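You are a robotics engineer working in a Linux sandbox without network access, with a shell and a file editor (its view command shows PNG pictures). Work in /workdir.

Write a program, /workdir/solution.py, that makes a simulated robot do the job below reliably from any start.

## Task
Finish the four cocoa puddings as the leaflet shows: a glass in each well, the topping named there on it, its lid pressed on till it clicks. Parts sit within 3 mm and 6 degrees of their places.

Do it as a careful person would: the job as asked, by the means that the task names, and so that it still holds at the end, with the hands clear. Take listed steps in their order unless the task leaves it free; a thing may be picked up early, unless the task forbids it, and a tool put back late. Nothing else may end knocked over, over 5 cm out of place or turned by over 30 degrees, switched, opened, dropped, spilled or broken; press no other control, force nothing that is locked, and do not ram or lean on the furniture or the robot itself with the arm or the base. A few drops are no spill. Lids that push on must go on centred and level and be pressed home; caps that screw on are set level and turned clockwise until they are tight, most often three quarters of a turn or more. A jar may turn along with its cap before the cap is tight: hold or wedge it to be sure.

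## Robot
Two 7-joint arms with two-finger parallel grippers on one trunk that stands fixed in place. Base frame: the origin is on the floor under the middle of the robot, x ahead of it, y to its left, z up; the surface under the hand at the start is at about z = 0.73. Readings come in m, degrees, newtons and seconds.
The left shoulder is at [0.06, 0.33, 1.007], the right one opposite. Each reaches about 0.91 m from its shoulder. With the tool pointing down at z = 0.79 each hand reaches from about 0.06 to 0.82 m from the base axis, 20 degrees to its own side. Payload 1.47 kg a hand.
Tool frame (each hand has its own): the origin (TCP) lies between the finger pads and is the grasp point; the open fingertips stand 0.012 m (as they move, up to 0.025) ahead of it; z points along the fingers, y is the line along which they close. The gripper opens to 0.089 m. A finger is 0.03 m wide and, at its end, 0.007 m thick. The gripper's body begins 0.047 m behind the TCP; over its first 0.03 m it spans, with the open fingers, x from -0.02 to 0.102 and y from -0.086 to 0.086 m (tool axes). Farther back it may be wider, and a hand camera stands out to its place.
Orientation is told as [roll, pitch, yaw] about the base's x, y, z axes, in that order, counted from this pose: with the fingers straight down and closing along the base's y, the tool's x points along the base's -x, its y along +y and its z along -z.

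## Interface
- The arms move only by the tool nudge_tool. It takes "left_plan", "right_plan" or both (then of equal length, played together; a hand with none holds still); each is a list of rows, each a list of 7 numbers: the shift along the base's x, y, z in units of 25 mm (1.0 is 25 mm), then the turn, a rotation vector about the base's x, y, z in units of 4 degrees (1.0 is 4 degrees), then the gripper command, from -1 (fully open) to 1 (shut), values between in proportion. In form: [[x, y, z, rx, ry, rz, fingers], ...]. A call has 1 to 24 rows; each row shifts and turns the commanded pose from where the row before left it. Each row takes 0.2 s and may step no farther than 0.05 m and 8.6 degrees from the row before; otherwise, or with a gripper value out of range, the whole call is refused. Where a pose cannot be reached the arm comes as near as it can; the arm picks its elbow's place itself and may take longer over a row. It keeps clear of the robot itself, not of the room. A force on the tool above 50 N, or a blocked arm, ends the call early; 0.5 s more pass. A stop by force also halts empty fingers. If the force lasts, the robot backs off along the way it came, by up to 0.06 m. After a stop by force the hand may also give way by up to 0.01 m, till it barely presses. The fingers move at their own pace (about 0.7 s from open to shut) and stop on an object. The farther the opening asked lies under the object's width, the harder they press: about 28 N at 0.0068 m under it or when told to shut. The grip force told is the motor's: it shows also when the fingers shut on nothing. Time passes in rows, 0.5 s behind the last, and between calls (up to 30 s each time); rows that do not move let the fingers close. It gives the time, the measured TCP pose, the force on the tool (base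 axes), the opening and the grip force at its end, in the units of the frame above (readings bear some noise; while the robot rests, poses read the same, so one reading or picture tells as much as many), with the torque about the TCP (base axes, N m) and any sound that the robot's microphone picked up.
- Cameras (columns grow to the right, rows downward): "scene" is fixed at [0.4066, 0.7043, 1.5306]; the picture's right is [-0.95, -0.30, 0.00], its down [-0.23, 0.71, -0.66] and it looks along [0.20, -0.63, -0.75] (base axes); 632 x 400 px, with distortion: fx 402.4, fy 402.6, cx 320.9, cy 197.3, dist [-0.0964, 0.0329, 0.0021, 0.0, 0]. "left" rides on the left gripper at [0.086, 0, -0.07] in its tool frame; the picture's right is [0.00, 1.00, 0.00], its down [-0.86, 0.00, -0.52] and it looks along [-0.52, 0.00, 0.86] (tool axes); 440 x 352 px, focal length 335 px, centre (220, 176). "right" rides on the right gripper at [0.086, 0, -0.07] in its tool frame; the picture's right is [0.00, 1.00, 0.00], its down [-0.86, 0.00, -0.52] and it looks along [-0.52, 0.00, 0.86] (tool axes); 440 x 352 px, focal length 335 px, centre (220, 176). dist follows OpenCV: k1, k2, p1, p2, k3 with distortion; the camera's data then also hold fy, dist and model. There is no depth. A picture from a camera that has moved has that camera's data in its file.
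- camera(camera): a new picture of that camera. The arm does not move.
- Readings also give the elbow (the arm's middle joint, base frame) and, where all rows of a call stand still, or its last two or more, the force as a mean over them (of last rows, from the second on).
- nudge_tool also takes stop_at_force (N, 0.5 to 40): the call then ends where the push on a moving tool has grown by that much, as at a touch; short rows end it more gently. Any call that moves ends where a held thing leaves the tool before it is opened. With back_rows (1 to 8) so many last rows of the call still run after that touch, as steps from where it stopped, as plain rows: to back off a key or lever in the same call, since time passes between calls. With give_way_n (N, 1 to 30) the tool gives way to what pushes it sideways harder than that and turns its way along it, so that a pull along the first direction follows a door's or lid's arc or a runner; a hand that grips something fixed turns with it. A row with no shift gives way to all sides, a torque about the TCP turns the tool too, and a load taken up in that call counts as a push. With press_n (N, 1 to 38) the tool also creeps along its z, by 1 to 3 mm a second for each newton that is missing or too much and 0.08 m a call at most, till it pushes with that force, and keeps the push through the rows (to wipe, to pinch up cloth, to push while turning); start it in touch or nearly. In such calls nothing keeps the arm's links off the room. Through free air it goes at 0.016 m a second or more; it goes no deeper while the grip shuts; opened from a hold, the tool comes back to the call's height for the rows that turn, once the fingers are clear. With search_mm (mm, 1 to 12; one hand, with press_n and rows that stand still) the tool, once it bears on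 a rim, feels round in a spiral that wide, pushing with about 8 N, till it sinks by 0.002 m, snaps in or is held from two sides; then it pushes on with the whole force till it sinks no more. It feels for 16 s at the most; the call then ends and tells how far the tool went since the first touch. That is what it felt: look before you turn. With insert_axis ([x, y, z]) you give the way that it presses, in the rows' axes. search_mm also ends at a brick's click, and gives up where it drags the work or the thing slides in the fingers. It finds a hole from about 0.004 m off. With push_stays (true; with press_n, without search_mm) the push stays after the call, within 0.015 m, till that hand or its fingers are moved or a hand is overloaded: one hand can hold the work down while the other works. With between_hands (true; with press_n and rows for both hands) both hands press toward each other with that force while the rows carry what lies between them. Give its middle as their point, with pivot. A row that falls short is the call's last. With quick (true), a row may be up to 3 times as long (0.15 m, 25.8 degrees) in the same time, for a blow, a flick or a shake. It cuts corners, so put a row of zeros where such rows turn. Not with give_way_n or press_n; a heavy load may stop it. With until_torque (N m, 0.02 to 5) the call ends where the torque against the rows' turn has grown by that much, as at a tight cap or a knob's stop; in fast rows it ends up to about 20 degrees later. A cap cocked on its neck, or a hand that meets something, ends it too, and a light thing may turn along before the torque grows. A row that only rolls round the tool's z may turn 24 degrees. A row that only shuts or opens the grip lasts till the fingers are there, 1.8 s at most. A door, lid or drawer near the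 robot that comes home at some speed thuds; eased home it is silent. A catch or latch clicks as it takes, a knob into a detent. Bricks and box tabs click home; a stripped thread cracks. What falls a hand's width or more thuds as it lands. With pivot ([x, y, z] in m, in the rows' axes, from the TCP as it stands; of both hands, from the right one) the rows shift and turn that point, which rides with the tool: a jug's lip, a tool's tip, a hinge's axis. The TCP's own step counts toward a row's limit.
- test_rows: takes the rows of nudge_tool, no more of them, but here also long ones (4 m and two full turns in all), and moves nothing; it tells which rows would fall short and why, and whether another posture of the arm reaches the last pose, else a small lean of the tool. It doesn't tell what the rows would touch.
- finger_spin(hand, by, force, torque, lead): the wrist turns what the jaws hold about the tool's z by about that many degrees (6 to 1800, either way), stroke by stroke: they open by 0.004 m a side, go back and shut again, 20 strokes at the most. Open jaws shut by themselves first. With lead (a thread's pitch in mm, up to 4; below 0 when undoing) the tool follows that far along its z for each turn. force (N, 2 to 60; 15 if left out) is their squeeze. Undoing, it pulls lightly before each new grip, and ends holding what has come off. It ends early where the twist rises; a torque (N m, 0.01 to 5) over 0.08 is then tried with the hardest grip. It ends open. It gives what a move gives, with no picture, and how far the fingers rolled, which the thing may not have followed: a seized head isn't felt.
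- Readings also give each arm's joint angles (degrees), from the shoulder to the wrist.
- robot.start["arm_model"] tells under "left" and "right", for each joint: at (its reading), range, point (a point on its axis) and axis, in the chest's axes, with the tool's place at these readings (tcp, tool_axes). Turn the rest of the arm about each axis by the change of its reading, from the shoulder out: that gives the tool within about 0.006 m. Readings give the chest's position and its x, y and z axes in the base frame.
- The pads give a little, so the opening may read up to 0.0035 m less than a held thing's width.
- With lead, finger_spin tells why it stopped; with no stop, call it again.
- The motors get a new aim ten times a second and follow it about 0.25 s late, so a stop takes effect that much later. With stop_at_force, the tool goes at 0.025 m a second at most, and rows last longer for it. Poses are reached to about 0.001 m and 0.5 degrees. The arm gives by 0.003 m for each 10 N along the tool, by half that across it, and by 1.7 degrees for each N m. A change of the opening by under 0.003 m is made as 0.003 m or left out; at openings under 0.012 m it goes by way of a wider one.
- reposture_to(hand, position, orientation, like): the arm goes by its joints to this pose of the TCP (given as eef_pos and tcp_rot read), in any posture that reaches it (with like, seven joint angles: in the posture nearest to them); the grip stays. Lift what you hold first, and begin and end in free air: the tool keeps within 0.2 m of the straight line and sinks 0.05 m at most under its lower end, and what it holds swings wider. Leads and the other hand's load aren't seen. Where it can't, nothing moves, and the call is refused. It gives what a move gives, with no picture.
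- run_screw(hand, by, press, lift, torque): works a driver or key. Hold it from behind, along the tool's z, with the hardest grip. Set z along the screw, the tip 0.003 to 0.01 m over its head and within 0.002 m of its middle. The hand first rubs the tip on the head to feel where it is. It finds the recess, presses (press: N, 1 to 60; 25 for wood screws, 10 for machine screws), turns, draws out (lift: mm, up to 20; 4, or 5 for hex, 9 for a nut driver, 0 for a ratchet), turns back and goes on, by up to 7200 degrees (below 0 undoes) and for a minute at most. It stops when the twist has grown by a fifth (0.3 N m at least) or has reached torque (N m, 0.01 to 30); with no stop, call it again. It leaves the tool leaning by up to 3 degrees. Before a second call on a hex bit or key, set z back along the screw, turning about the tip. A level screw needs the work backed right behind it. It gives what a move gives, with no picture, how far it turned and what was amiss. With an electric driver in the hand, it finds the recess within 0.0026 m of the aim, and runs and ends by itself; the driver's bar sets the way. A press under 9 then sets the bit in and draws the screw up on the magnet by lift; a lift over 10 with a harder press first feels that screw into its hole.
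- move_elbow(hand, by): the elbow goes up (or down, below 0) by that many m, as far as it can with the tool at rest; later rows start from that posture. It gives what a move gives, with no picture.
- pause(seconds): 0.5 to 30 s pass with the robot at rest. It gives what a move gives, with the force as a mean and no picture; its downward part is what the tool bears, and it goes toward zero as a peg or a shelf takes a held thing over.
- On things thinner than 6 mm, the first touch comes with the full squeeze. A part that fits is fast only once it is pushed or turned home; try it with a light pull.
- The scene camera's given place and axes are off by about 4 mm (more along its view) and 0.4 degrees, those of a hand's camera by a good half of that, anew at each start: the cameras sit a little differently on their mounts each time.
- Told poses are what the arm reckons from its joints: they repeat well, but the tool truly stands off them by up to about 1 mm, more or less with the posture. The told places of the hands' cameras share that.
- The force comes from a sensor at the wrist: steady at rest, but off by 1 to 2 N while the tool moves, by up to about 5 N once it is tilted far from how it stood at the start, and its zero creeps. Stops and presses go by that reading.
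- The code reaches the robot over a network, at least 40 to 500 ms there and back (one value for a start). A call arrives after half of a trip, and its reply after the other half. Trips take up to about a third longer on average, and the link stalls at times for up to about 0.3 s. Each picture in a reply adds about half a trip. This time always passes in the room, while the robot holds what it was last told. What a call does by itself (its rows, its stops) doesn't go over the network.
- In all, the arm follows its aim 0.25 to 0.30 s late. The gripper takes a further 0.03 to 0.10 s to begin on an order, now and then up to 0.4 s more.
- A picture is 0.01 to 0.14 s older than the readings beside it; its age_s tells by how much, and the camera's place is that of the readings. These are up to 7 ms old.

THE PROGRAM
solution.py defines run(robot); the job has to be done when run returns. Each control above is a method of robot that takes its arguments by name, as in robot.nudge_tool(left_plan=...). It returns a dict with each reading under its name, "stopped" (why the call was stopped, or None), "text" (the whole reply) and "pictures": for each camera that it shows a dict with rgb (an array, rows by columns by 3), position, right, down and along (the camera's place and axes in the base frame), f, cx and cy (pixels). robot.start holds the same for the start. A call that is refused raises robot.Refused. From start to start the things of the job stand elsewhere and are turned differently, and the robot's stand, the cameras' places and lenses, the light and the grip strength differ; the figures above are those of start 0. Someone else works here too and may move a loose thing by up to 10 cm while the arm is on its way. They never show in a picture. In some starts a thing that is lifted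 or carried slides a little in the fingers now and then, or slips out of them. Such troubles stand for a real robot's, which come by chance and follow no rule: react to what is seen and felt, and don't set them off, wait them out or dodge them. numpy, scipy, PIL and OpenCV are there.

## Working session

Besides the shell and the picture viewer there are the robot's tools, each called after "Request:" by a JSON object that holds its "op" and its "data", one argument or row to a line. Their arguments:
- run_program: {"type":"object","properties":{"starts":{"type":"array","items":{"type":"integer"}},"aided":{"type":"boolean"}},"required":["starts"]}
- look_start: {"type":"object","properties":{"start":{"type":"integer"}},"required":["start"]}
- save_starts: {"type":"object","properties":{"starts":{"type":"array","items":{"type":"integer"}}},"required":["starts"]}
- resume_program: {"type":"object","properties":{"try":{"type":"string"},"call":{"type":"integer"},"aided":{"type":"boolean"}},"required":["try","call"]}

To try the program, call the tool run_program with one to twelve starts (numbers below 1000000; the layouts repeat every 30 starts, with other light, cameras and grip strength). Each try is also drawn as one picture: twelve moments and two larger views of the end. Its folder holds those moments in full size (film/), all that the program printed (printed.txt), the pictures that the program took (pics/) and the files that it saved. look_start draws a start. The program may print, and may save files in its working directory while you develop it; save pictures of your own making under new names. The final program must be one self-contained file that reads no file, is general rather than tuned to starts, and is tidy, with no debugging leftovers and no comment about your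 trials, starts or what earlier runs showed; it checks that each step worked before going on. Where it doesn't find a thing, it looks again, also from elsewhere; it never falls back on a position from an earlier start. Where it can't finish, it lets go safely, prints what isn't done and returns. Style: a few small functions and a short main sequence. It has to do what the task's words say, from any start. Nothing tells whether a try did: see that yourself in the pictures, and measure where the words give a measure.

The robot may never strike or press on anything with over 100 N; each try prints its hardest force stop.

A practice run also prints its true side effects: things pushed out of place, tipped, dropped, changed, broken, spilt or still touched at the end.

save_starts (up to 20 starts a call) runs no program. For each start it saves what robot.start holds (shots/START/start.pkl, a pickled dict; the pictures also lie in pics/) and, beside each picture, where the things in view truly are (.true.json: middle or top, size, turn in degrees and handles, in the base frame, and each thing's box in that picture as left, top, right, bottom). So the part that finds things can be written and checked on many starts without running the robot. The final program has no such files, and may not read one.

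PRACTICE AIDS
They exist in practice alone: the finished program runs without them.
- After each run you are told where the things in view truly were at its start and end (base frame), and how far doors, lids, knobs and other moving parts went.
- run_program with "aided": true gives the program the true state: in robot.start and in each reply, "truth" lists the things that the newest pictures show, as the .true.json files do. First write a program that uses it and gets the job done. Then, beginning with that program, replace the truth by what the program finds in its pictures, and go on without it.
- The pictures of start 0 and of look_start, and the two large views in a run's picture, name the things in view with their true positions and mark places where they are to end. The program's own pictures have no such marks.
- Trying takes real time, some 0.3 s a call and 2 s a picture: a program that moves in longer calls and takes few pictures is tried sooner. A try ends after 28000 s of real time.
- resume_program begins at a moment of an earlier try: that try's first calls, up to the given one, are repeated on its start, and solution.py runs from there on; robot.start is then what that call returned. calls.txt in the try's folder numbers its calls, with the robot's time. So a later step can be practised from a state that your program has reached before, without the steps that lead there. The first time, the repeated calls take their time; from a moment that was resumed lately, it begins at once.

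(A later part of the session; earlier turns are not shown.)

```bash
cd /workdir && cat solution.py | head -420
```

```text
"""Finishes four cocoa puddings: glasses into the wells, then the toppings, then the lids.

Lengths are in metres and angles in degrees, in the robot's base frame unless told otherwise.
"""
import contextlib
import copy
import itertools
import warnings
from collections import namedtuple

import cv2
import numpy as np
from scipy.spatial.transform import Rotation

UP = np.array([0.0, 0.0, 1.0])
TABLE, BOARD_TOP, WELL_FLOOR, BLOCK_TOP = 0.730, 0.740, 0.740, 0.756
BLOCK_SIZE = (0.176, 0.196)
BOARD_SIZES = ((0.26, 0.30), (0.18, 0.26))
CORNER = 0.009                                 # radius of the block's and the boards' corners
LEAFLET_WIDTH = 0.42
WELLS = np.array([(-0.044, 0.058), (0.044, 0.058), (-0.044, -0.036), (0.044, -0.036)])
LABELS = WELLS - (0, 0.043)
LABEL_SIZE = (0.074, 0.0155)
PUDDING_TOP, LID_SEAT = 0.054, 0.055           # heights over a glass's foot
OVER_BLOCK = 0.78                              # what stands higher than this stands on a pudding
TOPPINGS = ('meringue', 'strawberry', 'truffle', 'macaron')    # in the leaflet's order


def mm(*values):
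    return np.array(values, float) / 1000


# shape: (radius, height) corners of the part that shows its colour, and body: of the whole thing
# tint: weights on (log R/G, log B/G, log G) that set it off from its ground, and contrast: by how much
# waist: height at which it is gripped, and width: its width there
# leans: the least lean that pictures can tell, and the most that is looked for
# sag: how far it may slide down between the pads and still be held
Kind = namedtuple('Kind', 'shape body tint contrast waist width leans sag', defaults=[0.010])


def topping(corners, tint, contrast, waist, width, leans=(25, 170)):
    """A kind of topping, from its measures in millimetres."""
    return Kind(mm(*corners), mm(*corners), tint, contrast, *mm(waist, width), leans)


KINDS = {
    'lid': Kind(mm((29.1, 0), (29.3, 8)), mm((29.3, 0), (29.3, 8), (18, 27), (6, 34)),
                (1, 1, 0), 0.5, *mm(15, 51.5), (5, 30)),
    'glass': Kind(mm((24.2, 54)), mm((26, 0), (26, 62)), (1, 1, 0), 0.25, *mm(36, 52), (9, 28), 0.024),
    'strawberry': topping([(11.5, 0), (12.9, 3.5), (12.5, 10), (9.3, 17.5), (3.1, 23.5)],
                          (1, 0, 0), 0.7, 7, 25.6),
    'macaron': topping([(11.3, 0), (14.8, 2.5), (15, 14.3), (11.5, 17.5)],
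                       (-1, -1, 0), 0.55, 13, 29.3, (8, 80)),
    'meringue': topping([(10.9, 0), (12.8, 3.2), (12.2, 9), (6.5, 17.4), (0.8, 23.8)],
                        (-1, 1, 0.4), 0.6, 6.5, 24.3),
    'truffle': topping([(9.7, 0), (11.8, 3), (12.7, 8), (12.5, 11.5), (10.5, 16.5), (7.5, 19.6), (3, 21.7)],
                       (1, 1, -0.1), 0.27, 9, 25.5),
}
FALLEN_GLASS = KINDS['glass']._replace(shape=mm((21.6, 7), (23.2, 31), (22.7, 54)), leans=(20, 100))
TRUFFLE_ON_PUDDING = KINDS['truffle']._replace(tint=(-1, -1, 0), contrast=0.12, leans=(0, 0))

Pose = namedtuple('Pose', 'point axes')        # of the tool; either part may be an array of many
OPEN = 0.0888
SHOULDERS = {'left': np.array([0.06, 0.33, 1.007]), 'right': np.array([0.06, -0.33, 1.007])}
CAMERA = np.array([0.086, 0, -0.07])           # in the tool frame, as are its axes
CAMERA_AXES = np.array([[0, 1, 0], [-0.856, 0, -0.517], [-0.517, 0, 0.856]])


class Mishap(Exception):
    """A step did not go as it should."""


# ---------------------------------------------------------------- geometry

def unit(v):
    return v / np.linalg.norm(v, axis=-1, keepdims=True)


def circle(n):
    a = np.arange(n) * 2 * np.pi / n
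    return np.stack([np.cos(a), np.sin(a)], -1)


def at_height(xy, z):
    xy = np.asarray(xy, float)
    return np.concatenate([xy, np.full(xy.shape[:-1] + (1,), z)], -1)


def combos(*values):
    return np.array(list(itertools.product(*values)), float)


def laid(points, pose):
    """Flat points moved to a pose (x, y, yaw), or to each of many."""
    pose = np.asarray(pose, float)[..., None, :]
    c, s = np.cos(np.radians(pose[..., 2])), np.sin(np.radians(pose[..., 2]))
    u, v = np.asarray(points).T
    return np.stack([pose[..., 0] + c * u - s * v, pose[..., 1] + s * u + c * v], -1)


def local(points, pose):
    """The two coordinates of points as seen from a flat pose (x, y, yaw)."""
    c, s = np.cos(np.radians(pose[2])), np.sin(np.radians(pose[2]))
    x, y = points[..., 0] - pose[0], points[..., 1] - pose[1]
    return c * x + s * y, c * y - s * x


def distance(points, place):
    """The level distance of points from a place."""
    return np.hypot(points[..., 0] - place[0], points[..., 1] - place[1])


def frame(size, grow=0.0, centre=(0, 0), n=12):
    """Points along the sides of a rectangle that is grown by so much."""
    (a, b), t = np.array(size) / 2, np.linspace(-0.85, 0.85, n)
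    sides = [combos((-b - grow, b + grow), t * a)[:, ::-1], combos((-a - grow, a + grow), t * b)]
    return np.vstack(sides) + centre


def hull_radii(points, ways):
    """How far the hull of flat points lies from the origin along each of these ways round it."""
    return ((points @ ways.T).max(0)[:, None] / np.maximum(ways @ ways.T, 1e-6)).min(0)


def climb(score, start, span, n=9):
    """The best-scoring parameters within the span of the start, and their score."""
    best, grid = np.array(start, float), combos(*[np.linspace(-1, 1, n)] * len(start))
    for level in range(4):
        trials = best + grid * np.array(span) / 3.5 ** level
        scores = np.nan_to_num(score(trials), nan=-9)
        best = trials[scores.argmax()]
    return best, scores.max()


def swing(leans):
    """The turn that swings straight down by so many degrees toward (x, y)."""
    return Rotation.from_rotvec(at_height(np.asarray(leans)[..., ::-1] * (1, -1), 0), degrees=True)


def tool_axes(angles):
    """Tool axes for (lean toward x, lean toward y, twist); the twist tells the camera's side."""
    twist = Rotation.from_rotvec(angles[..., 2:] * UP, degrees=True)
    return (swing(angles[..., :2]) * twist).as_matrix() * (1, -1, -1)


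def tool_angles(axes):
    lean = np.degrees(np.arccos(np.clip(-axes[..., 2:, 2], -1, 1))) * unit(axes[..., :2, 2] + 1e-12)
    x = swing(-lean).apply(axes[..., 0].copy())
    return np.concatenate([lean, np.degrees(np.arctan2(x[..., 1:2], x[..., :1]))], -1)


def tilted(yaw, tilt, spin=0):
    """Axes of a tool whose fingers swing by tilt toward yaw, with its camera on that side."""
    yaw, tilt, spin = np.broadcast_arrays(yaw, tilt, spin)
    way = np.radians(yaw)
    return tool_axes(np.stack([tilt * np.cos(way), tilt * np.sin(way), yaw + spin], -1))


def placed(points, pose):
    """Points of the tool frame in the base frame, for one pose or for each of many."""
    return pose.point[..., None, :] + points @ np.swapaxes(pose.axes, -1, -2)


def shifted(pose, by):
    return Pose(pose.point + by, pose.axes)


def fingertip(width):
    """How far the fingertips stand ahead of the TCP at this opening."""
    return 0.012 + 0.055 * (np.sqrt(1 - (0.644 - (OPEN - width) / 0.11) ** 2) - 0.765)


def finger_boxes(width):
    """Pad, finger and knuckle of either side as (x range, y range, z range) in the tool frame."""
    y, z = width / 2, fingertip(width)
    parts = [(0.016, y, y + 0.007, z - 0.012, z), (0.016, y, y + 0.013, z - 0.042, z - 0.012),
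             (0.017, y, y + 0.030, z - 0.060, z - 0.036)]
    return [((-x, x), (s * y0, s * y1), (z0, z1)) for x, y0, y1, z0, z1 in parts for s in (-1, 1)]


def hand_points(width):
    """Points all over the hand in the tool frame, the denser the nearer to the fingertips."""
    body = [((-0.025, 0.107), (-0.090, 0.090), (-0.080, -0.042)),
            ((-0.064, 0.050), (-0.050, 0.050), (-0.280, -0.076))]
    steps = [0.004] * 2 + [0.012] * 4 + [0.022, 0.04]
    return np.vstack([combos(*[np.linspace(a, b, 2 + int(abs(b - a) / step)) for a, b in box])
                      for box, step in zip(finger_boxes(width) + body, steps)])


# ---------------------------------------------------------------- pictures

class View:
    """A hand camera's picture as (log R/G, log B/G, log G); NaN where something hides the room."""

    def __init__(self, picture, offset=(0, 0, 0)):
        self.axes = np.array([picture[k] for k in ('right', 'down', 'along')])
        self.eye = picture['position'] + np.array(offset) @ self.axes
        self.f, self.centre = picture['f'], np.array([picture['cx'], picture['cy']]) - 0.5
        smooth = cv2.GaussianBlur(np.asarray(picture['rgb'], np.float32), (0, 0), 0.7)
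        r, g, b = cv2.split(np.log(smooth + 6))
        self.colour = np.dstack([r - g, b - g, g])

    def project(self, points):
        q = (points - self.eye) @ self.axes.T
        return q[..., :2] / np.maximum(q[..., 2:], 0.01) * self.f + self.centre

    def rays(self, pixels):
        return unit(at_height((pixels - self.centre) / self.f, 1) @ self.axes)

    def read(self, pixels):
        grid = pixels.reshape(-1, pixels.shape[-2], 2).astype(np.float32)
        found = cv2.remap(self.colour, grid, None, cv2.INTER_LINEAR, borderValue=[np.nan] * 3)
        return found.reshape(pixels.shape[:-1] + (3,))

    def sample(self, points):
        return self.read(self.project(points))

    def hide(self, points):
        """Blanks out the hull of these points."""
        mask = np.zeros(self.colour.shape[:2], np.uint8)
        cv2.fillConvexPoly(mask, cv2.convexHull(self.project(points).round().astype(np.int32)), 1)
        self.colour[cv2.dilate(mask, np.ones((5, 5))) > 0] = np.nan


def camera_offset(pictures):
    """Where a camera truly sits on its mount, from the grey fingers' edges against the wood."""
    y = OPEN / 2
    edges = [((0.012, y, 0.0112), (-0.012, y, 0.0112)), ((-0.0152, y, 0.008), (-0.0152, y, -0.008)),
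             ((0.0150, 0.0500, 0.0112), (0.0150, 0.0475, 0.0112)),
             ((0.0160, 0.0505, 0.0), (0.0160, 0.0505, 0.008))]
    lines = np.array([np.linspace(a, b, 8)[::s] * (1, s, 1) for a, b in edges for s in (-1, 1)])
    view = View(dict(pictures[0], position=CAMERA, right=CAMERA_AXES[0], down=CAMERA_AXES[1],
                     along=CAMERA_AXES[2]))
    view.colour = np.mean([View(p).colour for p in pictures], 0)
    ends = view.project(lines)
    inward = unit(ends[:, -1:] - ends[:, :1])[..., ::-1] * (1, -1)

    def sides(offsets, by):
        pixels = view.project(lines - (offsets @ CAMERA_AXES)[:, None, None])
        return [view.read((pixels + d * inward).reshape(len(offsets), -1, 2)) for d in (by, -by)]

    def greyer(offsets):
        return np.nan_to_num(np.subtract(*sides(offsets, 3)) @ PALE).mean(-1)

    def sharper(offsets):
        return sum(np.nan_to_num(abs(np.subtract(*np.exp(sides(offsets, by))[..., 2]))).mean(-1)
                   for by in (0.7, 1.5))

    rough, _ = climb(lambda o: greyer(o) + sharper(o) / 100, (0, 0, 0), mm(9, 9, 9), n=15)
    return climb(sharper, rough, mm(0.7, 1, 2))[0] - mm(0, 0.6, 0)


# ---------------------------------------------------------------- finding things

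CELL = 0.002
GRID = np.stack(np.meshgrid(np.arange(0.28, 1.0, CELL), np.arange(-0.66, 0.68, CELL),
                            indexing='ij'), -1)
PALE = np.array([-1.0, 1.0, 0.0])              # tint of marble and paper


def from_above(views, z, grid=GRID):
    """Each view as a map of the level plane at this height."""
    return np.array([view.sample(at_height(grid, z)) for view in views])


def match(image, plus, minus, yaws):
    """(x, y, yaw, contrast) of a flat pattern of points at each cell's best yaw, the best first."""
    half = int(np.linalg.norm(np.vstack([plus, minus]), axis=1).max() / CELL) + 2
    image = cv2.GaussianBlur(np.nan_to_num(image).astype(np.float32), (0, 0), 0.8)
    scores = []
    for yaw in yaws:
        kernel = np.zeros((2 * half + 1,) * 2, np.float32)
        for points, sign in ((plus, 1), (minus, -1)):
            cells = (laid(points, (0, 0, yaw)) / CELL).round().astype(int) + half
            np.add.at(kernel, tuple(cells.T), sign / len(points))
        scores.append(cv2.filter2D(image, -1, kernel, borderType=cv2.BORDER_CONSTANT))
    found = np.dstack([GRID, yaws[np.argmax(scores, 0)], np.max(scores, 0)]).reshape(-1, 4)
    return found[np.argsort(-found[:, 3])]


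def label_frames(grow):
    return np.vstack([frame(LABEL_SIZE, grow, centre, 8) for centre in LABELS])


def fit_block(views, pose, turn=4):
    """The block's pose refined on its labels' edges, and the share of those edges that shows."""
    def contrast(poses):
        steps = [np.clip(view.sample(at_height(laid(label_frames(d), poses), BLOCK_TOP))[..., 2]
                         - view.sample(at_height(laid(label_frames(-d), poses), BLOCK_TOP))[..., 2],
                         0, 1) for view in views for d in mm(0.7, 1.6)]
        return np.nan_to_num(np.nanmean(steps, 0)).mean(-1)

    return climb(contrast, pose, (0.006, 0.006, turn))


def relief(maps, limit):
    """How far each cell stands out from its surroundings, over all these maps."""
    around = [cv2.GaussianBlur(np.nan_to_num(m), (0, 0), 6)
              / cv2.GaussianBlur(np.isfinite(m) * 1.0, (0, 0), 6) for m in np.float64(maps)]
    return np.nanmean(np.clip((maps - np.array(around)) / limit, -1, 1), 0)


def paleness(maps):
    """How much paler than the wood each cell of each map is."""
    return np.array([m - np.nanpercentile(m, 25) for m in maps @ PALE])


def find_block(views):
    """The pose of the pale block with its four dark labels, and the share of their edges that shows."""
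    plus = np.vstack([label_frames(0.003), frame(BLOCK_SIZE, -0.003)])
    minus = np.vstack([label_frames(-0.002), frame(BLOCK_SIZE, 0.004)])
    image = relief(from_above(views, BLOCK_TOP) @ (PALE + UP), 0.6)
    return fit_block(views, match(image, plus, minus, np.arange(0, 360, 3))[0, :3])


def read_labels(views, block):
    """The topping that is named under each well."""
    def ink(image):
        rows, columns = np.nonzero(image > 0.5 * image.max())
        word = image[rows.min():rows.max() + 1, columns.min():columns.max() + 1]
        word = cv2.GaussianBlur(cv2.resize(word, (120, 16), interpolation=cv2.INTER_AREA), (0, 0), 1.5)
        return unit((word - word.mean()).ravel())

    patch = combos(np.arange(0.0058, -0.006, -0.0004), np.arange(-0.0352, 0.0354, 0.0004))[:, ::-1]
    seen = []
    for centre in LABELS:
        points = at_height(laid(patch + centre, block), BLOCK_TOP).reshape(30, -1, 3)
        words = [np.exp(view.sample(points)[..., 2]) for view in views]
        seen.append([ink(w - np.percentile(w, 10)) for w in words if np.isfinite(w).all()])
    drawn = {name: ink(cv2.putText(np.zeros((80, 520), np.float32), name.upper(), (10, 60),
                                   cv2.FONT_HERSHEY_SIMPLEX, 2, 1.0, 7)) for name in TOPPINGS}
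    fits = [{name: np.mean([word @ drawn[name] for word in words] or [0]) for name in TOPPINGS}
            for words in seen]
    return max(itertools.permutations(TOPPINGS), key=lambda names: sum(map(dict.get, fits, names)))


def fit_board(views, pose, size):
    """The board's pose refined on those of its edges whose side wall is turned away."""
    def sharpness(poses):
        inner, outer = (at_height(laid(frame(size, d), poses), BOARD_TOP) for d in mm(-0.8, 0.8))
        steps = np.array([np.where(np.sum(unit(outer - inner) * (view.eye - outer), -1) < 0.03,
                                   (view.sample(inner) - view.sample(outer)) @ (1, 0, 1), np.nan)
                          for view in views])
        steps = np.nanmean(np.clip(steps, -0.25, 0.25).reshape(len(views), len(poses), 8, -1), (0, 3))
        return np.nanmean(abs(steps), -1)

    return climb(sharpness, pose, (0.004, 0.004, 1), n=9)[0]


def cross_grain(maps):
    """From -1 where the grain runs as on most of the table to 1 where it runs across that."""
    dx, dy = np.nan_to_num(np.gradient(maps, axis=(1, 2)))
    grain = (dx + 1j * dy) ** 2 / (dx ** 2 + dy ** 2 + 1e-4)
    across = -(grain * np.conj(grain.sum() / abs(grain.sum()))).real
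    return np.nanmean(np.where(np.isfinite(maps), across, np.nan), 0)


def find_boards(views):
    """Pose and size of each board; their wood is redder than the table's and has its own grain."""
    maps = from_above(views, BOARD_TOP)
    for m in maps:
        odd = abs(cv2.GaussianBlur(m[..., 0], (3, 3), 0) - np.nanmedian(m[..., 0]) - 0.03) > 0.18
        m[cv2.dilate(np.uint8(odd), np.ones((5, 5))) > 0] = np.nan
    image = relief(maps[..., 0], 0.04) + cross_grain(maps[..., 2])
    large, small = (match(image, *[np.vstack([frame(size, s * d, n=40) for d in mm(3, 7, 11)])
                                   for s in (-1, 1)], np.arange(0, 180, 1.5)) for size in BOARD_SIZES)

    def apart(found, other):
        return found[np.linalg.norm(found[:, :2] - other[:2], axis=1) > 0.22][0]

    pair = max([(large[0], apart(small, large[0])), (apart(large, small[0]), small[0])],
               key=lambda pair: pair[0][3] + pair[1][3])
    return [(fit_board(views, found[:3], size), size, BOARD_TOP) for found, size in zip(pair, BOARD_SIZES)]


def find_leaflet(views):
    """The pose of the middle of the leaflet's foot; its x axis points away from the robot."""
    image = np.nanmedian(paleness(from_above(views, TABLE)), 0)
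    along = np.linspace(-0.5, 0.5, 40) * (LEAFLET_WIDTH - 0.01)
    beside = combos(mm(3, 6, 9, 12, 15), np.outer((-1, 1), LEAFLET_WIDTH / 2 + mm(15, 25, 35)).ravel())
    return match(np.clip(image, 0, 0.5), combos(mm(3, 9, 20), along),
                 np.vstack([combos(mm(-3, -8), along), beside]), np.arange(-30, 31, 1.5))[0]


def roundness(views, model, grid):
    """For each view and cell, up to 1: how fully an outline of the model's size and tint closes round it."""
    kind, scores = model.kind, []
    corners = model.rings(kind.shape) - model.girth
    for view, colours in zip(views, from_above(views, model.girth[2], grid)):
        tint = (colours @ kind.tint / kind.contrast).astype(np.float32)
        ray = view.axes[2] if model.lean else UP
        radii = hull_radii(corners[:, :2] - corners[:, 2:] * ray[:2] / ray[2], circle(16))

        def beside(by):
            return cv2.warpAffine(tint, np.float32([[1, 0, -by[1] / CELL], [0, 1, -by[0] / CELL]]),
                                  tint.shape[::-1], borderValue=np.nan)

        steps = []
        for way, radius in zip(circle(16), radii):
            outer = beside(way * (radius + 0.004))
            if model.name == 'lid':
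                step = beside(way * 0.027) - np.maximum(outer, beside(way * 0.019))
            else:
                step = np.minimum(beside(way * (radius - 0.004)), beside(way * radius * 0.3)) - outer
            steps.append(np.clip(step, -0.5, 1))
        steps = np.array(steps)
        scores.append(np.where(np.isfinite(steps).sum(0) >= 13, np.nanmean(steps, 0), np.nan))
    return np.array(scores)


# ---------------------------------------------------------------- measuring a thing

EDGE_NOISE = 0.0005


class Thing:
    """A round thing: the middle of its foot and the axis that points to its top."""

    def __init__(self, name, foot, axis=UP):
        self.name, self.foot, self.axis = name, np.array(foot, float), axis
```

```bash
cd /workdir && sed -n 420,860p solution.py
```

```text
        self.name, self.foot, self.axis = name, np.array(foot, float), axis
        (self.radius, self.height), self.handled = KINDS[name].body.max(0), False

    @property
    def kind(self):
        if self.name == 'glass' and self.lean > 40:
            return FALLEN_GLASS
        return TRUFFLE_ON_PUDDING if self.name == 'truffle' and self.foot[2] > OVER_BLOCK else KINDS[self.name]

    @property
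    def lean(self):
        return np.degrees(np.arccos(np.clip(self.axis[2], -1, 1)))

    @property
    def middle(self):
        return self.at(self.height / 2)

    @property
    def girth(self):
        """The middle of the widest part that shows its colour."""
        return self.at(max(self.kind.shape[self.kind.shape[:, 0].argmax(), 1], 0.008))

    def at(self, height):
        return self.foot + height * self.axis

    def rings(self, shape):
        side = unit(np.cross(self.axis, (0.6, 0.8, 0.013)))
        ring = circle(24) @ [side, np.cross(self.axis, side)]
        return np.vstack([self.at(z) + r * ring for r, z in shape])

    def hull(self):
        """Points round the whole thing, its clear parts included."""
        return self.rings(self.kind.body)

    def follow(self, before, after):
        """Moves along with a tool that goes from one pose to the other."""
        turn = after.axes @ before.axes.T
        self.foot, self.axis = after.point + turn @ (self.foot - before.point), turn @ self.axis


def extent(shape, cosines):
    """How far a round shape reaches from its foot in ways at these cosines to its axis."""
    radii, heights = shape.T
    cosines = np.asarray(cosines)[..., None]
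    return (radii * np.sqrt(np.maximum(1 - cosines ** 2, 0)) + heights * cosines).max(-1)


def closed_path(strength):
    """The strongest smooth path round a table of rays by steps along them."""
    rays, steps = strength.shape
    jump = 0.03 * np.subtract.outer(np.arange(steps), np.arange(steps)) ** 2
    total, before = np.zeros(steps), []
    for row in np.vstack([strength] * 2):
        options = total - jump
        before.append(options.argmax(1))
        total = options.max(1) + row
    path = [total.argmax()]
    for choice in before[:0:-1]:
        path.append(choice[path[-1]])
    return np.roll(path[::-1][rays // 2:rays // 2 + rays], rays // 2)


def outline(view, thing, leeway):
    """Outward normals of planes through the camera that graze the thing's coloured part."""
    kind, ways = thing.kind, circle(72)
    expected = view.project(thing.rings(kind.shape))
    middle = (expected.min(0) + expected.max(0)) / 2
    radii = hull_radii(expected - middle, ways)
    scale = view.f / np.linalg.norm(thing.at(kind.waist) - view.eye)
    offsets = np.arange(-leeway * scale - 4, leeway * scale + 4, 0.5)
    pixels = middle + np.maximum(radii[:, None] + offsets, 0)[..., None] * ways[:, None]
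    colours = view.read(pixels)
    tint = colours @ kind.tint / kind.contrast
    light = np.exp(colours * (1, 1, 0) + colours[..., 2:])
    light /= np.nanmean(light, (1, 2), keepdims=True)
    tinted = np.tanh((tint[:, 1:-11] + tint[:, 3:-9] - tint[:, 9:-3] - tint[:, 11:-1]) / 2)
    sharp = np.linalg.norm(light[:, 5:-7] - light[:, 7:-5], axis=-1)
    steps = 0.4 * tinted + 0.4 * np.tanh(sharp / 0.5) * (1 + tinted)
    path = closed_path(np.nan_to_num(steps))
    rays = np.arange(len(ways))
    near = np.clip(path[:, None] + np.arange(-2, 3), 0, steps.shape[1] - 1)
    clear = (steps[rays, path] > 0.12) & np.isfinite(steps[rays[:, None], near]).all(1)
    path = (np.roll(path, 1) + 2 * path + np.roll(path, -1)) / 4
    points = middle + (radii + offsets[6] + 0.5 * path)[:, None] * ways
    touch = (points @ ways[::2].T).argmax(0)
    usable = (clear & np.roll(clear, 1) & np.roll(clear, -1))[touch]
    normals = unit(np.cross(view.rays(points[touch]), view.rays(points[touch] + ways[::2, ::-1] * (1, -1))))
    if len(kind.shape) == 1:                   # where a glass's side shows, it blurs the pudding's edge
        usable &= normals @ thing.axis > 0
    return normals[usable]


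def fit_feet(thing, views, outlines, axes, spread):
    """For each trial axis, the foot that fits the outlines best and its misfit. The thing is
    expected within the spread of where it was, and each camera may be a little off its place."""
    normals = np.vstack(outlines)
    if len(normals) < 8 * len(views):
        raise Mishap(f'the {thing.name} does not show where it is looked for')
    which = np.repeat(np.arange(len(views)), [len(planes) for planes in outlines])
    eyes = np.array([view.eye for view in views])[which]
    feet = thing.middle - axes * thing.height / 2
    reach = feet @ normals.T + extent(thing.kind.shape, axes @ normals.T)
    wanted = (np.sum(normals * eyes, -1) - reach) / EDGE_NOISE
    slack = [normals * (which == i)[:, None] * 0.0006 for i in range(len(views))]
    rows = np.hstack([normals * spread, np.full((len(normals), 1), 0.0001), *slack]) / EDGE_NOISE
    weights = np.ones_like(wanted)
    for _ in range(6):
        weighted = weights[:, None] * rows.T
        fit = np.linalg.solve(weighted @ rows + np.eye(rows.shape[1]), weighted @ wanted[..., None])[..., 0]
        errors = fit @ rows.T - wanted
        weights = 1 / (1 + errors ** 2)
    misfit = (np.log1p(errors ** 2).sum(-1) + (fit ** 2).sum(-1)) / len(normals)
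    return feet + fit[:, :3] * spread, misfit


def leaned(leans):
    """Axes for leans given as (toward x, toward y) in degrees."""
    return swing(np.negative(leans)).apply(UP)


def fit_thing(views, thing, levels):
    """The thing's pose from several views, and its misfit. It stands or lies on one of these
    levels, and it is unlikely to lean unless there is a step between them."""
    def fit(leans):
        leans *= np.linalg.norm(leans, axis=-1, keepdims=True) > slight
        axes, lean = leaned(leans), np.linalg.norm(leans, axis=-1)
        feet, misfit = fit_feet(thing, views, outlines, axes, mm(20, 20, 20))
        lowest = feet[:, 2] - extent(thing.kind.body, -axes[:, 2])
        afloat = abs(np.subtract.outer(lowest, levels)).min(-1) / 0.002
        unsteady = 0.03 + 0.12 * ((lean < 80) & (len(levels) == 1))
        return feet, misfit + 0.02 * np.minimum(afloat, 3) ** 2 + unsteady * (lean > 0)

    slight, span = thing.kind.leans
    for leeway in (0.3 * thing.radius + 0.003, 0.003, 0.002):
        outlines = [outline(view, thing, leeway) for view in views]
        lean, score = climb(lambda leans: -fit(leans)[1], (0, 0), (span, span), n=17)
        thing = Thing(thing.name, fit(lean[None])[0][0], leaned(lean))
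    level = levels[abs(levels - thing.foot[2]).argmin()]
    if thing.lean < 1 and abs(level - thing.foot[2]) < 0.004:
        thing.foot[2] = level
    return thing, -score


def right_way_round(views, glass):
    """A fallen glass with its ends told apart: the rim's double wall looks greener than the foot,
    and it is likelier to be the higher end."""
    def redness(height):
        return np.nanmean([view.sample(glass.rings([(0.022, height)]))[:, 0] for view in views])

    for view in views:
        view.hide(glass.rings(glass.kind.shape))
    foot, beyond_foot, rim, beyond_rim = map(redness, mm(3, -6, 58, 67))
    if foot - beyond_foot + 0.1 * glass.axis[2] < rim - beyond_rim and glass.lean > 70:
        return Thing('glass', glass.at(0.061), -glass.axis)
    return glass


def refit(view, thing):
    """The thing with its place corrected from one view; its lean and height are taken as known."""
    for leeway in mm(6, 2):
        feet, misfit = fit_feet(thing, [view], [outline(view, thing, leeway)], thing.axis[None], mm(6, 6, 0.7))
        thing = Thing(thing.name, at_height(feet[0, :2], thing.foot[2]), thing.axis)
    if misfit[0] > 1.5:
        raise Mishap(f'what is seen does not look like the {thing.name}')
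    return thing


# ---------------------------------------------------------------- the arms

CLEAR_HEIGHT, TRAVEL_HEIGHT = 0.88, 0.94       # of the TCP: over all things, and for a swing by the joints
TAME_JOINTS = [0, 0, 0, 110, 0, 60, 0]


def raised(pose, height):
    return shifted(pose, np.maximum(height - pose.point[..., 2:], 0) * UP)


class Arm:
    """One arm with its hand and camera. Its moves check that they got where they should."""

    def __init__(self, robot, side):
        self.robot, self.side, self.shoulder = robot, side, SHOULDERS[side]
        self.reply, self.opening, self.clicked = robot.start, OPEN, False
        self.load = self.source = None             # what it holds, and the pose in which it took that
        self.offset, self.shunned = None, []       # of its camera on the mount; poses that went wrong
        self.drift = np.zeros(3)                   # by which what it sets down misses the aim

    def reading(self, name):
        return np.array(self.reply[f'{self.side}_{name}'])

    @property
    def pose(self):
        turn = Rotation.from_euler('xyz', self.reading('tcp_rot'), degrees=True)
        return Pose(self.reading('eef_pos'), turn.as_matrix() * (-1, 1, -1))

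    def bearing(self, point):
        return np.degrees(np.arctan2(*(point - self.shoulder).T[1::-1]))

    def angles(self, pose):
        """The tool's angles, with the twist within half a turn of the arm's bearing."""
        angles, bearing = tool_angles(pose.axes), self.bearing(pose.point)
        angles[..., 2] = (angles[..., 2] - bearing + 180) % 360 - 180 + bearing
        return angles

    def strain(self, poses):
        """How awkward each pose is for this arm; infinite where it is out of reach."""
        z, angles, bearing = poses.axes[..., 2], self.angles(poses), self.bearing(poses.point)
        wrists = np.array([poses.point, raised(poses, CLEAR_HEIGHT).point]) - 0.247 * z - self.shoulder
        along, across = np.sum(wrists * z, -1), np.linalg.norm(np.cross(wrists, z), axis=-1) - 0.076
        reach = np.hypot(along, across).max(0)
        backbend = np.degrees(np.arccos(np.minimum(reach / 0.63, 1)) - np.arctan2(across[0], along[0]))
        aside = angles[..., 1] * np.cos(np.radians(bearing)) - angles[..., 0] * np.sin(np.radians(bearing))
        twist = angles[..., 2] - bearing
        cost = (np.maximum(abs(reach - 0.45) - 0.12, 0) / 0.03) ** 2 + (aside / 15) ** 2 + (twist / 90) ** 2
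        cost += (np.maximum(backbend - 15, 0) / 20) ** 2
        for point, axes in self.shunned:
            cost += 5 * ((distance(poses.point, point) < 0.03) & (np.sum(poses.axes * axes, (-1, -2)) > 2.9))
        within = (reach < 0.617) & (abs(twist) < 140) & (abs(aside) < 38) & (backbend < 60)
        return np.where(within, cost, np.inf)

    def path(self, start, goal, step):
        """Poses from the start to the goal, a row apart."""
        a, b = (np.r_[pose.point, self.angles(pose)] for pose in (start, goal))
        turn = np.linalg.norm((b - a)[3:5]) + abs(b - a)[5]
        path = np.linspace(a, b, 2 + int(max(np.linalg.norm((b - a)[:3]) / step, turn / 8)))
        return Pose(path[:, :3], tool_axes(path[:, 3:]))

    def command(self, control, **arguments):
        """Runs a control, and tells whether it ran to its end."""
        try:
            before, self.reply = self.pose, control(**arguments)
        except self.robot.Refused:
            return False
        self.clicked |= 'snap' in str(self.reply.get('heard'))
        if self.load:
            self.load.follow(before, self.pose)
            if 'left the tool' in (self.reply['stopped'] or ''):
                self.load = None
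                raise Mishap(f'the load slipped out of the {self.side} hand')
        return not self.reply['stopped']

    def nudge(self, steps, openings=None, **options):
        commands = 1 - 2 * np.broadcast_to(self.opening if openings is None else openings, len(steps)) / OPEN
        rows, plan = np.c_[steps, np.clip(commands, -1, 1)].tolist(), f'{self.side}_plan'
        return all(self.command(self.robot.nudge_tool, **{plan: rows[first:first + 24]}, **options)
                   for first in range(0, len(rows), 24))

    def glide(self, goal, step=0.03, **options):
        """Goes straight to the goal; tells whether nothing stopped it."""
        points, axes = self.path(self.pose, goal, step)
        turns = Rotation.from_matrix(axes[1:] @ axes[:-1].transpose(0, 2, 1)).as_rotvec(degrees=True)
        return self.nudge(np.c_[np.diff(points, axis=0) / 0.025, turns / 4], **options)

    def miss(self, goal):
        turn = Rotation.from_matrix(goal.axes @ self.pose.axes.T).magnitude()
        return max(np.linalg.norm(goal.point - self.pose.point), 0.03 * turn)

    def fail(self, goal, why):
        """Gives up on a pose, which later plans then avoid."""
        self.shunned.append(goal)
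        raise Mishap(f'the {self.side} hand {why}')

    def move(self, goal, step=0.03, **options):
        if self.miss(goal) > 0.001 and not self.glide(goal, step, **options):
            self.fail(goal, 'met something on its way')
        if self.miss(goal) > 0.005:
            self.fail(goal, 'fell short')

    def creep(self, goal, way_out):
        """Comes in to the goal by stages that each correct the aim; tells whether it met nothing."""
        force = self.reading('contact_force')
        for share in np.linspace(1, 0, 2 + int(np.linalg.norm(way_out) / 0.006)) ** 1.6:
            if not self.glide(shifted(goal, share * way_out), 0.002 + 0.002 * share, stop_at_force=3):
                return False
            if self.reading('contact_force')[2] > force[2] + 2.5:
                return False
        return True

    def fingers(self, *openings):
        if set(openings) != {self.opening}:
            self.opening = openings[-1]
            self.nudge(np.zeros((len(openings) + 1, 6)), [*openings, self.opening])

    def aloft(self, pose):
        """The pose drawn up to the travel height, and a little toward the shoulder."""
        inward = unit((self.shoulder - pose.point) * (1, 1, 0))
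        return shifted(raised(pose, TRAVEL_HEIGHT), 0.03 * inward * (pose.point[2] < TRAVEL_HEIGHT - 0.01))

    def rise(self):
        for lift in (lambda pose: raised(pose, CLEAR_HEIGHT), self.aloft):
            if self.miss(lift(self.pose)) > 0.01:
                self.glide(lift(self.pose))

    def travel(self, goal, opening=OPEN):
        """Rises, goes by its joints into a tame posture over the goal, and comes down to it."""
        self.rise()
        self.fingers(opening)
        point, axes = self.aloft(goal)
        turn = Rotation.from_matrix(axes * (-1, 1, -1)).as_euler('xyz', degrees=True)
        if not self.command(self.robot.reposture_to, hand=self.side, position=point.tolist(),
                            orientation=turn.tolist(), like=TAME_JOINTS):
            self.move(Pose(point, axes))
        if self.miss(goal) > 0.005:
            self.move(raised(goal, CLEAR_HEIGHT))
            self.move(goal, 0.005, stop_at_force=4)

    def park(self):
        goal = Pose(np.array([0.42, np.sign(self.shoulder[1]) * 0.5, 1.0]), tilted(0, 31))
        if self.miss(goal) > 0.01:
            self.travel(goal)

    def picture(self):
        return self.robot.camera(camera=self.side)['pictures'][self.side]

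    def view(self, picture):
        """The picture with the fingers blanked out."""
        view = View(picture, self.offset)
        axes = view.axes.T @ CAMERA_AXES
        for box in finger_boxes(self.reading('width')):
            view.hide(placed(combos(*box), Pose(picture['position'] - axes @ CAMERA, axes)))
        return view

    def look(self):
        return self.view(self.picture())


# ---------------------------------------------------------------- what is known of the table

def layer(name):
    """How many things a well must hold before it takes this one."""
    return {'glass': 0, 'lid': 2}.get(name, 1)


class Scene:
    """The block, the boards, the leaflet, the loose things and what each well holds."""

    def __init__(self, arms):
        self.arms, self.loose, self.served = arms, [], [[] for _ in WELLS]
        self.decoys = []                           # what looked like a thing from afar, but not from near
        self.block = self.boards = self.leaflet = self.menu = self.known = None
        self.play = np.zeros(WELLS.shape)          # how far each glass stands off its well's middle

    def seat(self, name, well):
        """A thing of this kind in its place at that well."""
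        height = (0, PUDDING_TOP, LID_SEAT)[layer(name)]
        return Thing(name, at_height(laid(WELLS, self.block)[well] + self.play[well], WELL_FLOOR + height))

    def things(self):
        return self.loose + [self.seat(name, well) for well, names in enumerate(self.served) for name in names]

    def doubts(self, name, points):
        """How often such a thing was looked for in vain at each point."""
        return sum(distance(points, decoy.foot) < 0.012 for decoy in self.decoys if decoy.name == name)

    def slabs(self, points):
        """For the block and each board: how far outside it the points are, and its top."""
        for pose, size, top in [(self.block, BLOCK_SIZE, BLOCK_TOP), *self.boards]:
            beyond = [np.maximum(abs(u) - side / 2 + CORNER, 0) for u, side in zip(local(points, pose), size)]
            yield np.hypot(*beyond) - CORNER, top

    def before_leaflet(self, points):
        u, v = local(points, self.leaflet)
        return np.maximum(0.5 * (points[..., 2] - TABLE) - 0.866 * u, abs(v) - LEAFLET_WIDTH / 2)

    def gap(self, points, skip=None):
        """How clear of everything the points are; room to the side counts a third of room below."""
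        z = points[..., 2]
        gap = np.minimum(z - TABLE, (self.before_leaflet(points) - 0.004) / 3)
        for outside, top in self.slabs(points):
            gap = np.minimum(gap, np.maximum(outside / 3, z - top))
        for thing in self.things():
            hull = thing.hull()
            low = (z < hull[:, 2].max() + 0.02) & (abs(points[..., 1] - thing.middle[1]) < 0.08)
            if thing is not skip and low.any():
                away = distance(points[low], thing.middle)
                clear = np.maximum((away - distance(hull, thing.middle).max()) / 3, z[low] - hull[:, 2].max())
                if thing.name == 'glass' and thing.lean < 1:
                    clear = np.maximum(clear, np.minimum(0.0245 - away, z[low] - thing.at(PUDDING_TOP)[2]))
                gap[low] = np.minimum(gap[low], clear)
        return gap

    def level(self, points):
        """The height of what bears a thing at each point: table, board, block, well or pudding."""
        level = np.max([np.where(outside < 0, top, TABLE) for outside, top in self.slabs(points)], 0)
        for centre, names in zip(laid(WELLS, self.block), self.served):
            level = np.where(distance(points, centre) < 0.027, WELL_FLOOR + PUDDING_TOP * bool(names), level)
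        return level

    def levels(self, place, radius):
        return np.unique(self.level(place[:2] + np.vstack([circle(24) * r for r in np.linspace(0, radius, 4)])))

    def check_block(self, views):
        block, share = fit_block(views, self.block, turn=0)
        if share < 0.15:
            raise Mishap('the marble block is not where it was')
        self.block = block

    def use(self, arm):
        """Parks the other arm, and gives this one."""
        for other in self.arms:
            if other is not arm:
                other.park()
        return arm


def overhead(place):
    """The pose in which a hand's camera looks straight down on a place."""
    axes = tilted(0, 31)
    return Pose(at_height(place, 1.11) - axes @ CAMERA, axes)


def patch(place):
    """A grid of cells round a place."""
    steps = np.arange(-0.07, 0.07, CELL)
    return place[:2] + np.stack(np.meshgrid(steps, steps, indexing='ij'), -1)


def likeness(views, thing):
    """Up to 1: how fully the views show the thing's outline where it is thought to be."""
    grid = patch(thing.girth)
    return np.nan_to_num(np.nanmean(roundness(views, thing, grid), 0))[distance(grid, thing.girth) < 0.005].max()


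def overhead_views(scene, shift):
    """Pictures from both hands that together cover the table."""
    views = []
    for arm, (outer, inner) in zip(scene.arms, ((0.39, 0.13), (-0.36, -0.11))):
        pictures, rows = [], (0.47, 0.62, 0.77)
        for place in np.vstack([combos(rows, [outer]), combos(rows[::-1], [inner])]):
            scene.use(arm).travel(overhead(place + shift))
            pictures.append(arm.picture())
        if arm.offset is None:
            arm.offset = camera_offset(pictures)
        views += [arm.view(picture) for picture in pictures]
    return views


def well_is_taken(scene, views, well):
    """Whether a well shows red, as it does with a glass in it, however that leans."""
    inside = at_height(laid(WELLS, scene.block)[well] + np.vstack([circle(12) * r for r in mm(8, 14, 19)]), 0.75)
    marble = at_height(laid(frame(BLOCK_SIZE, -0.004), scene.block), BLOCK_TOP)
```

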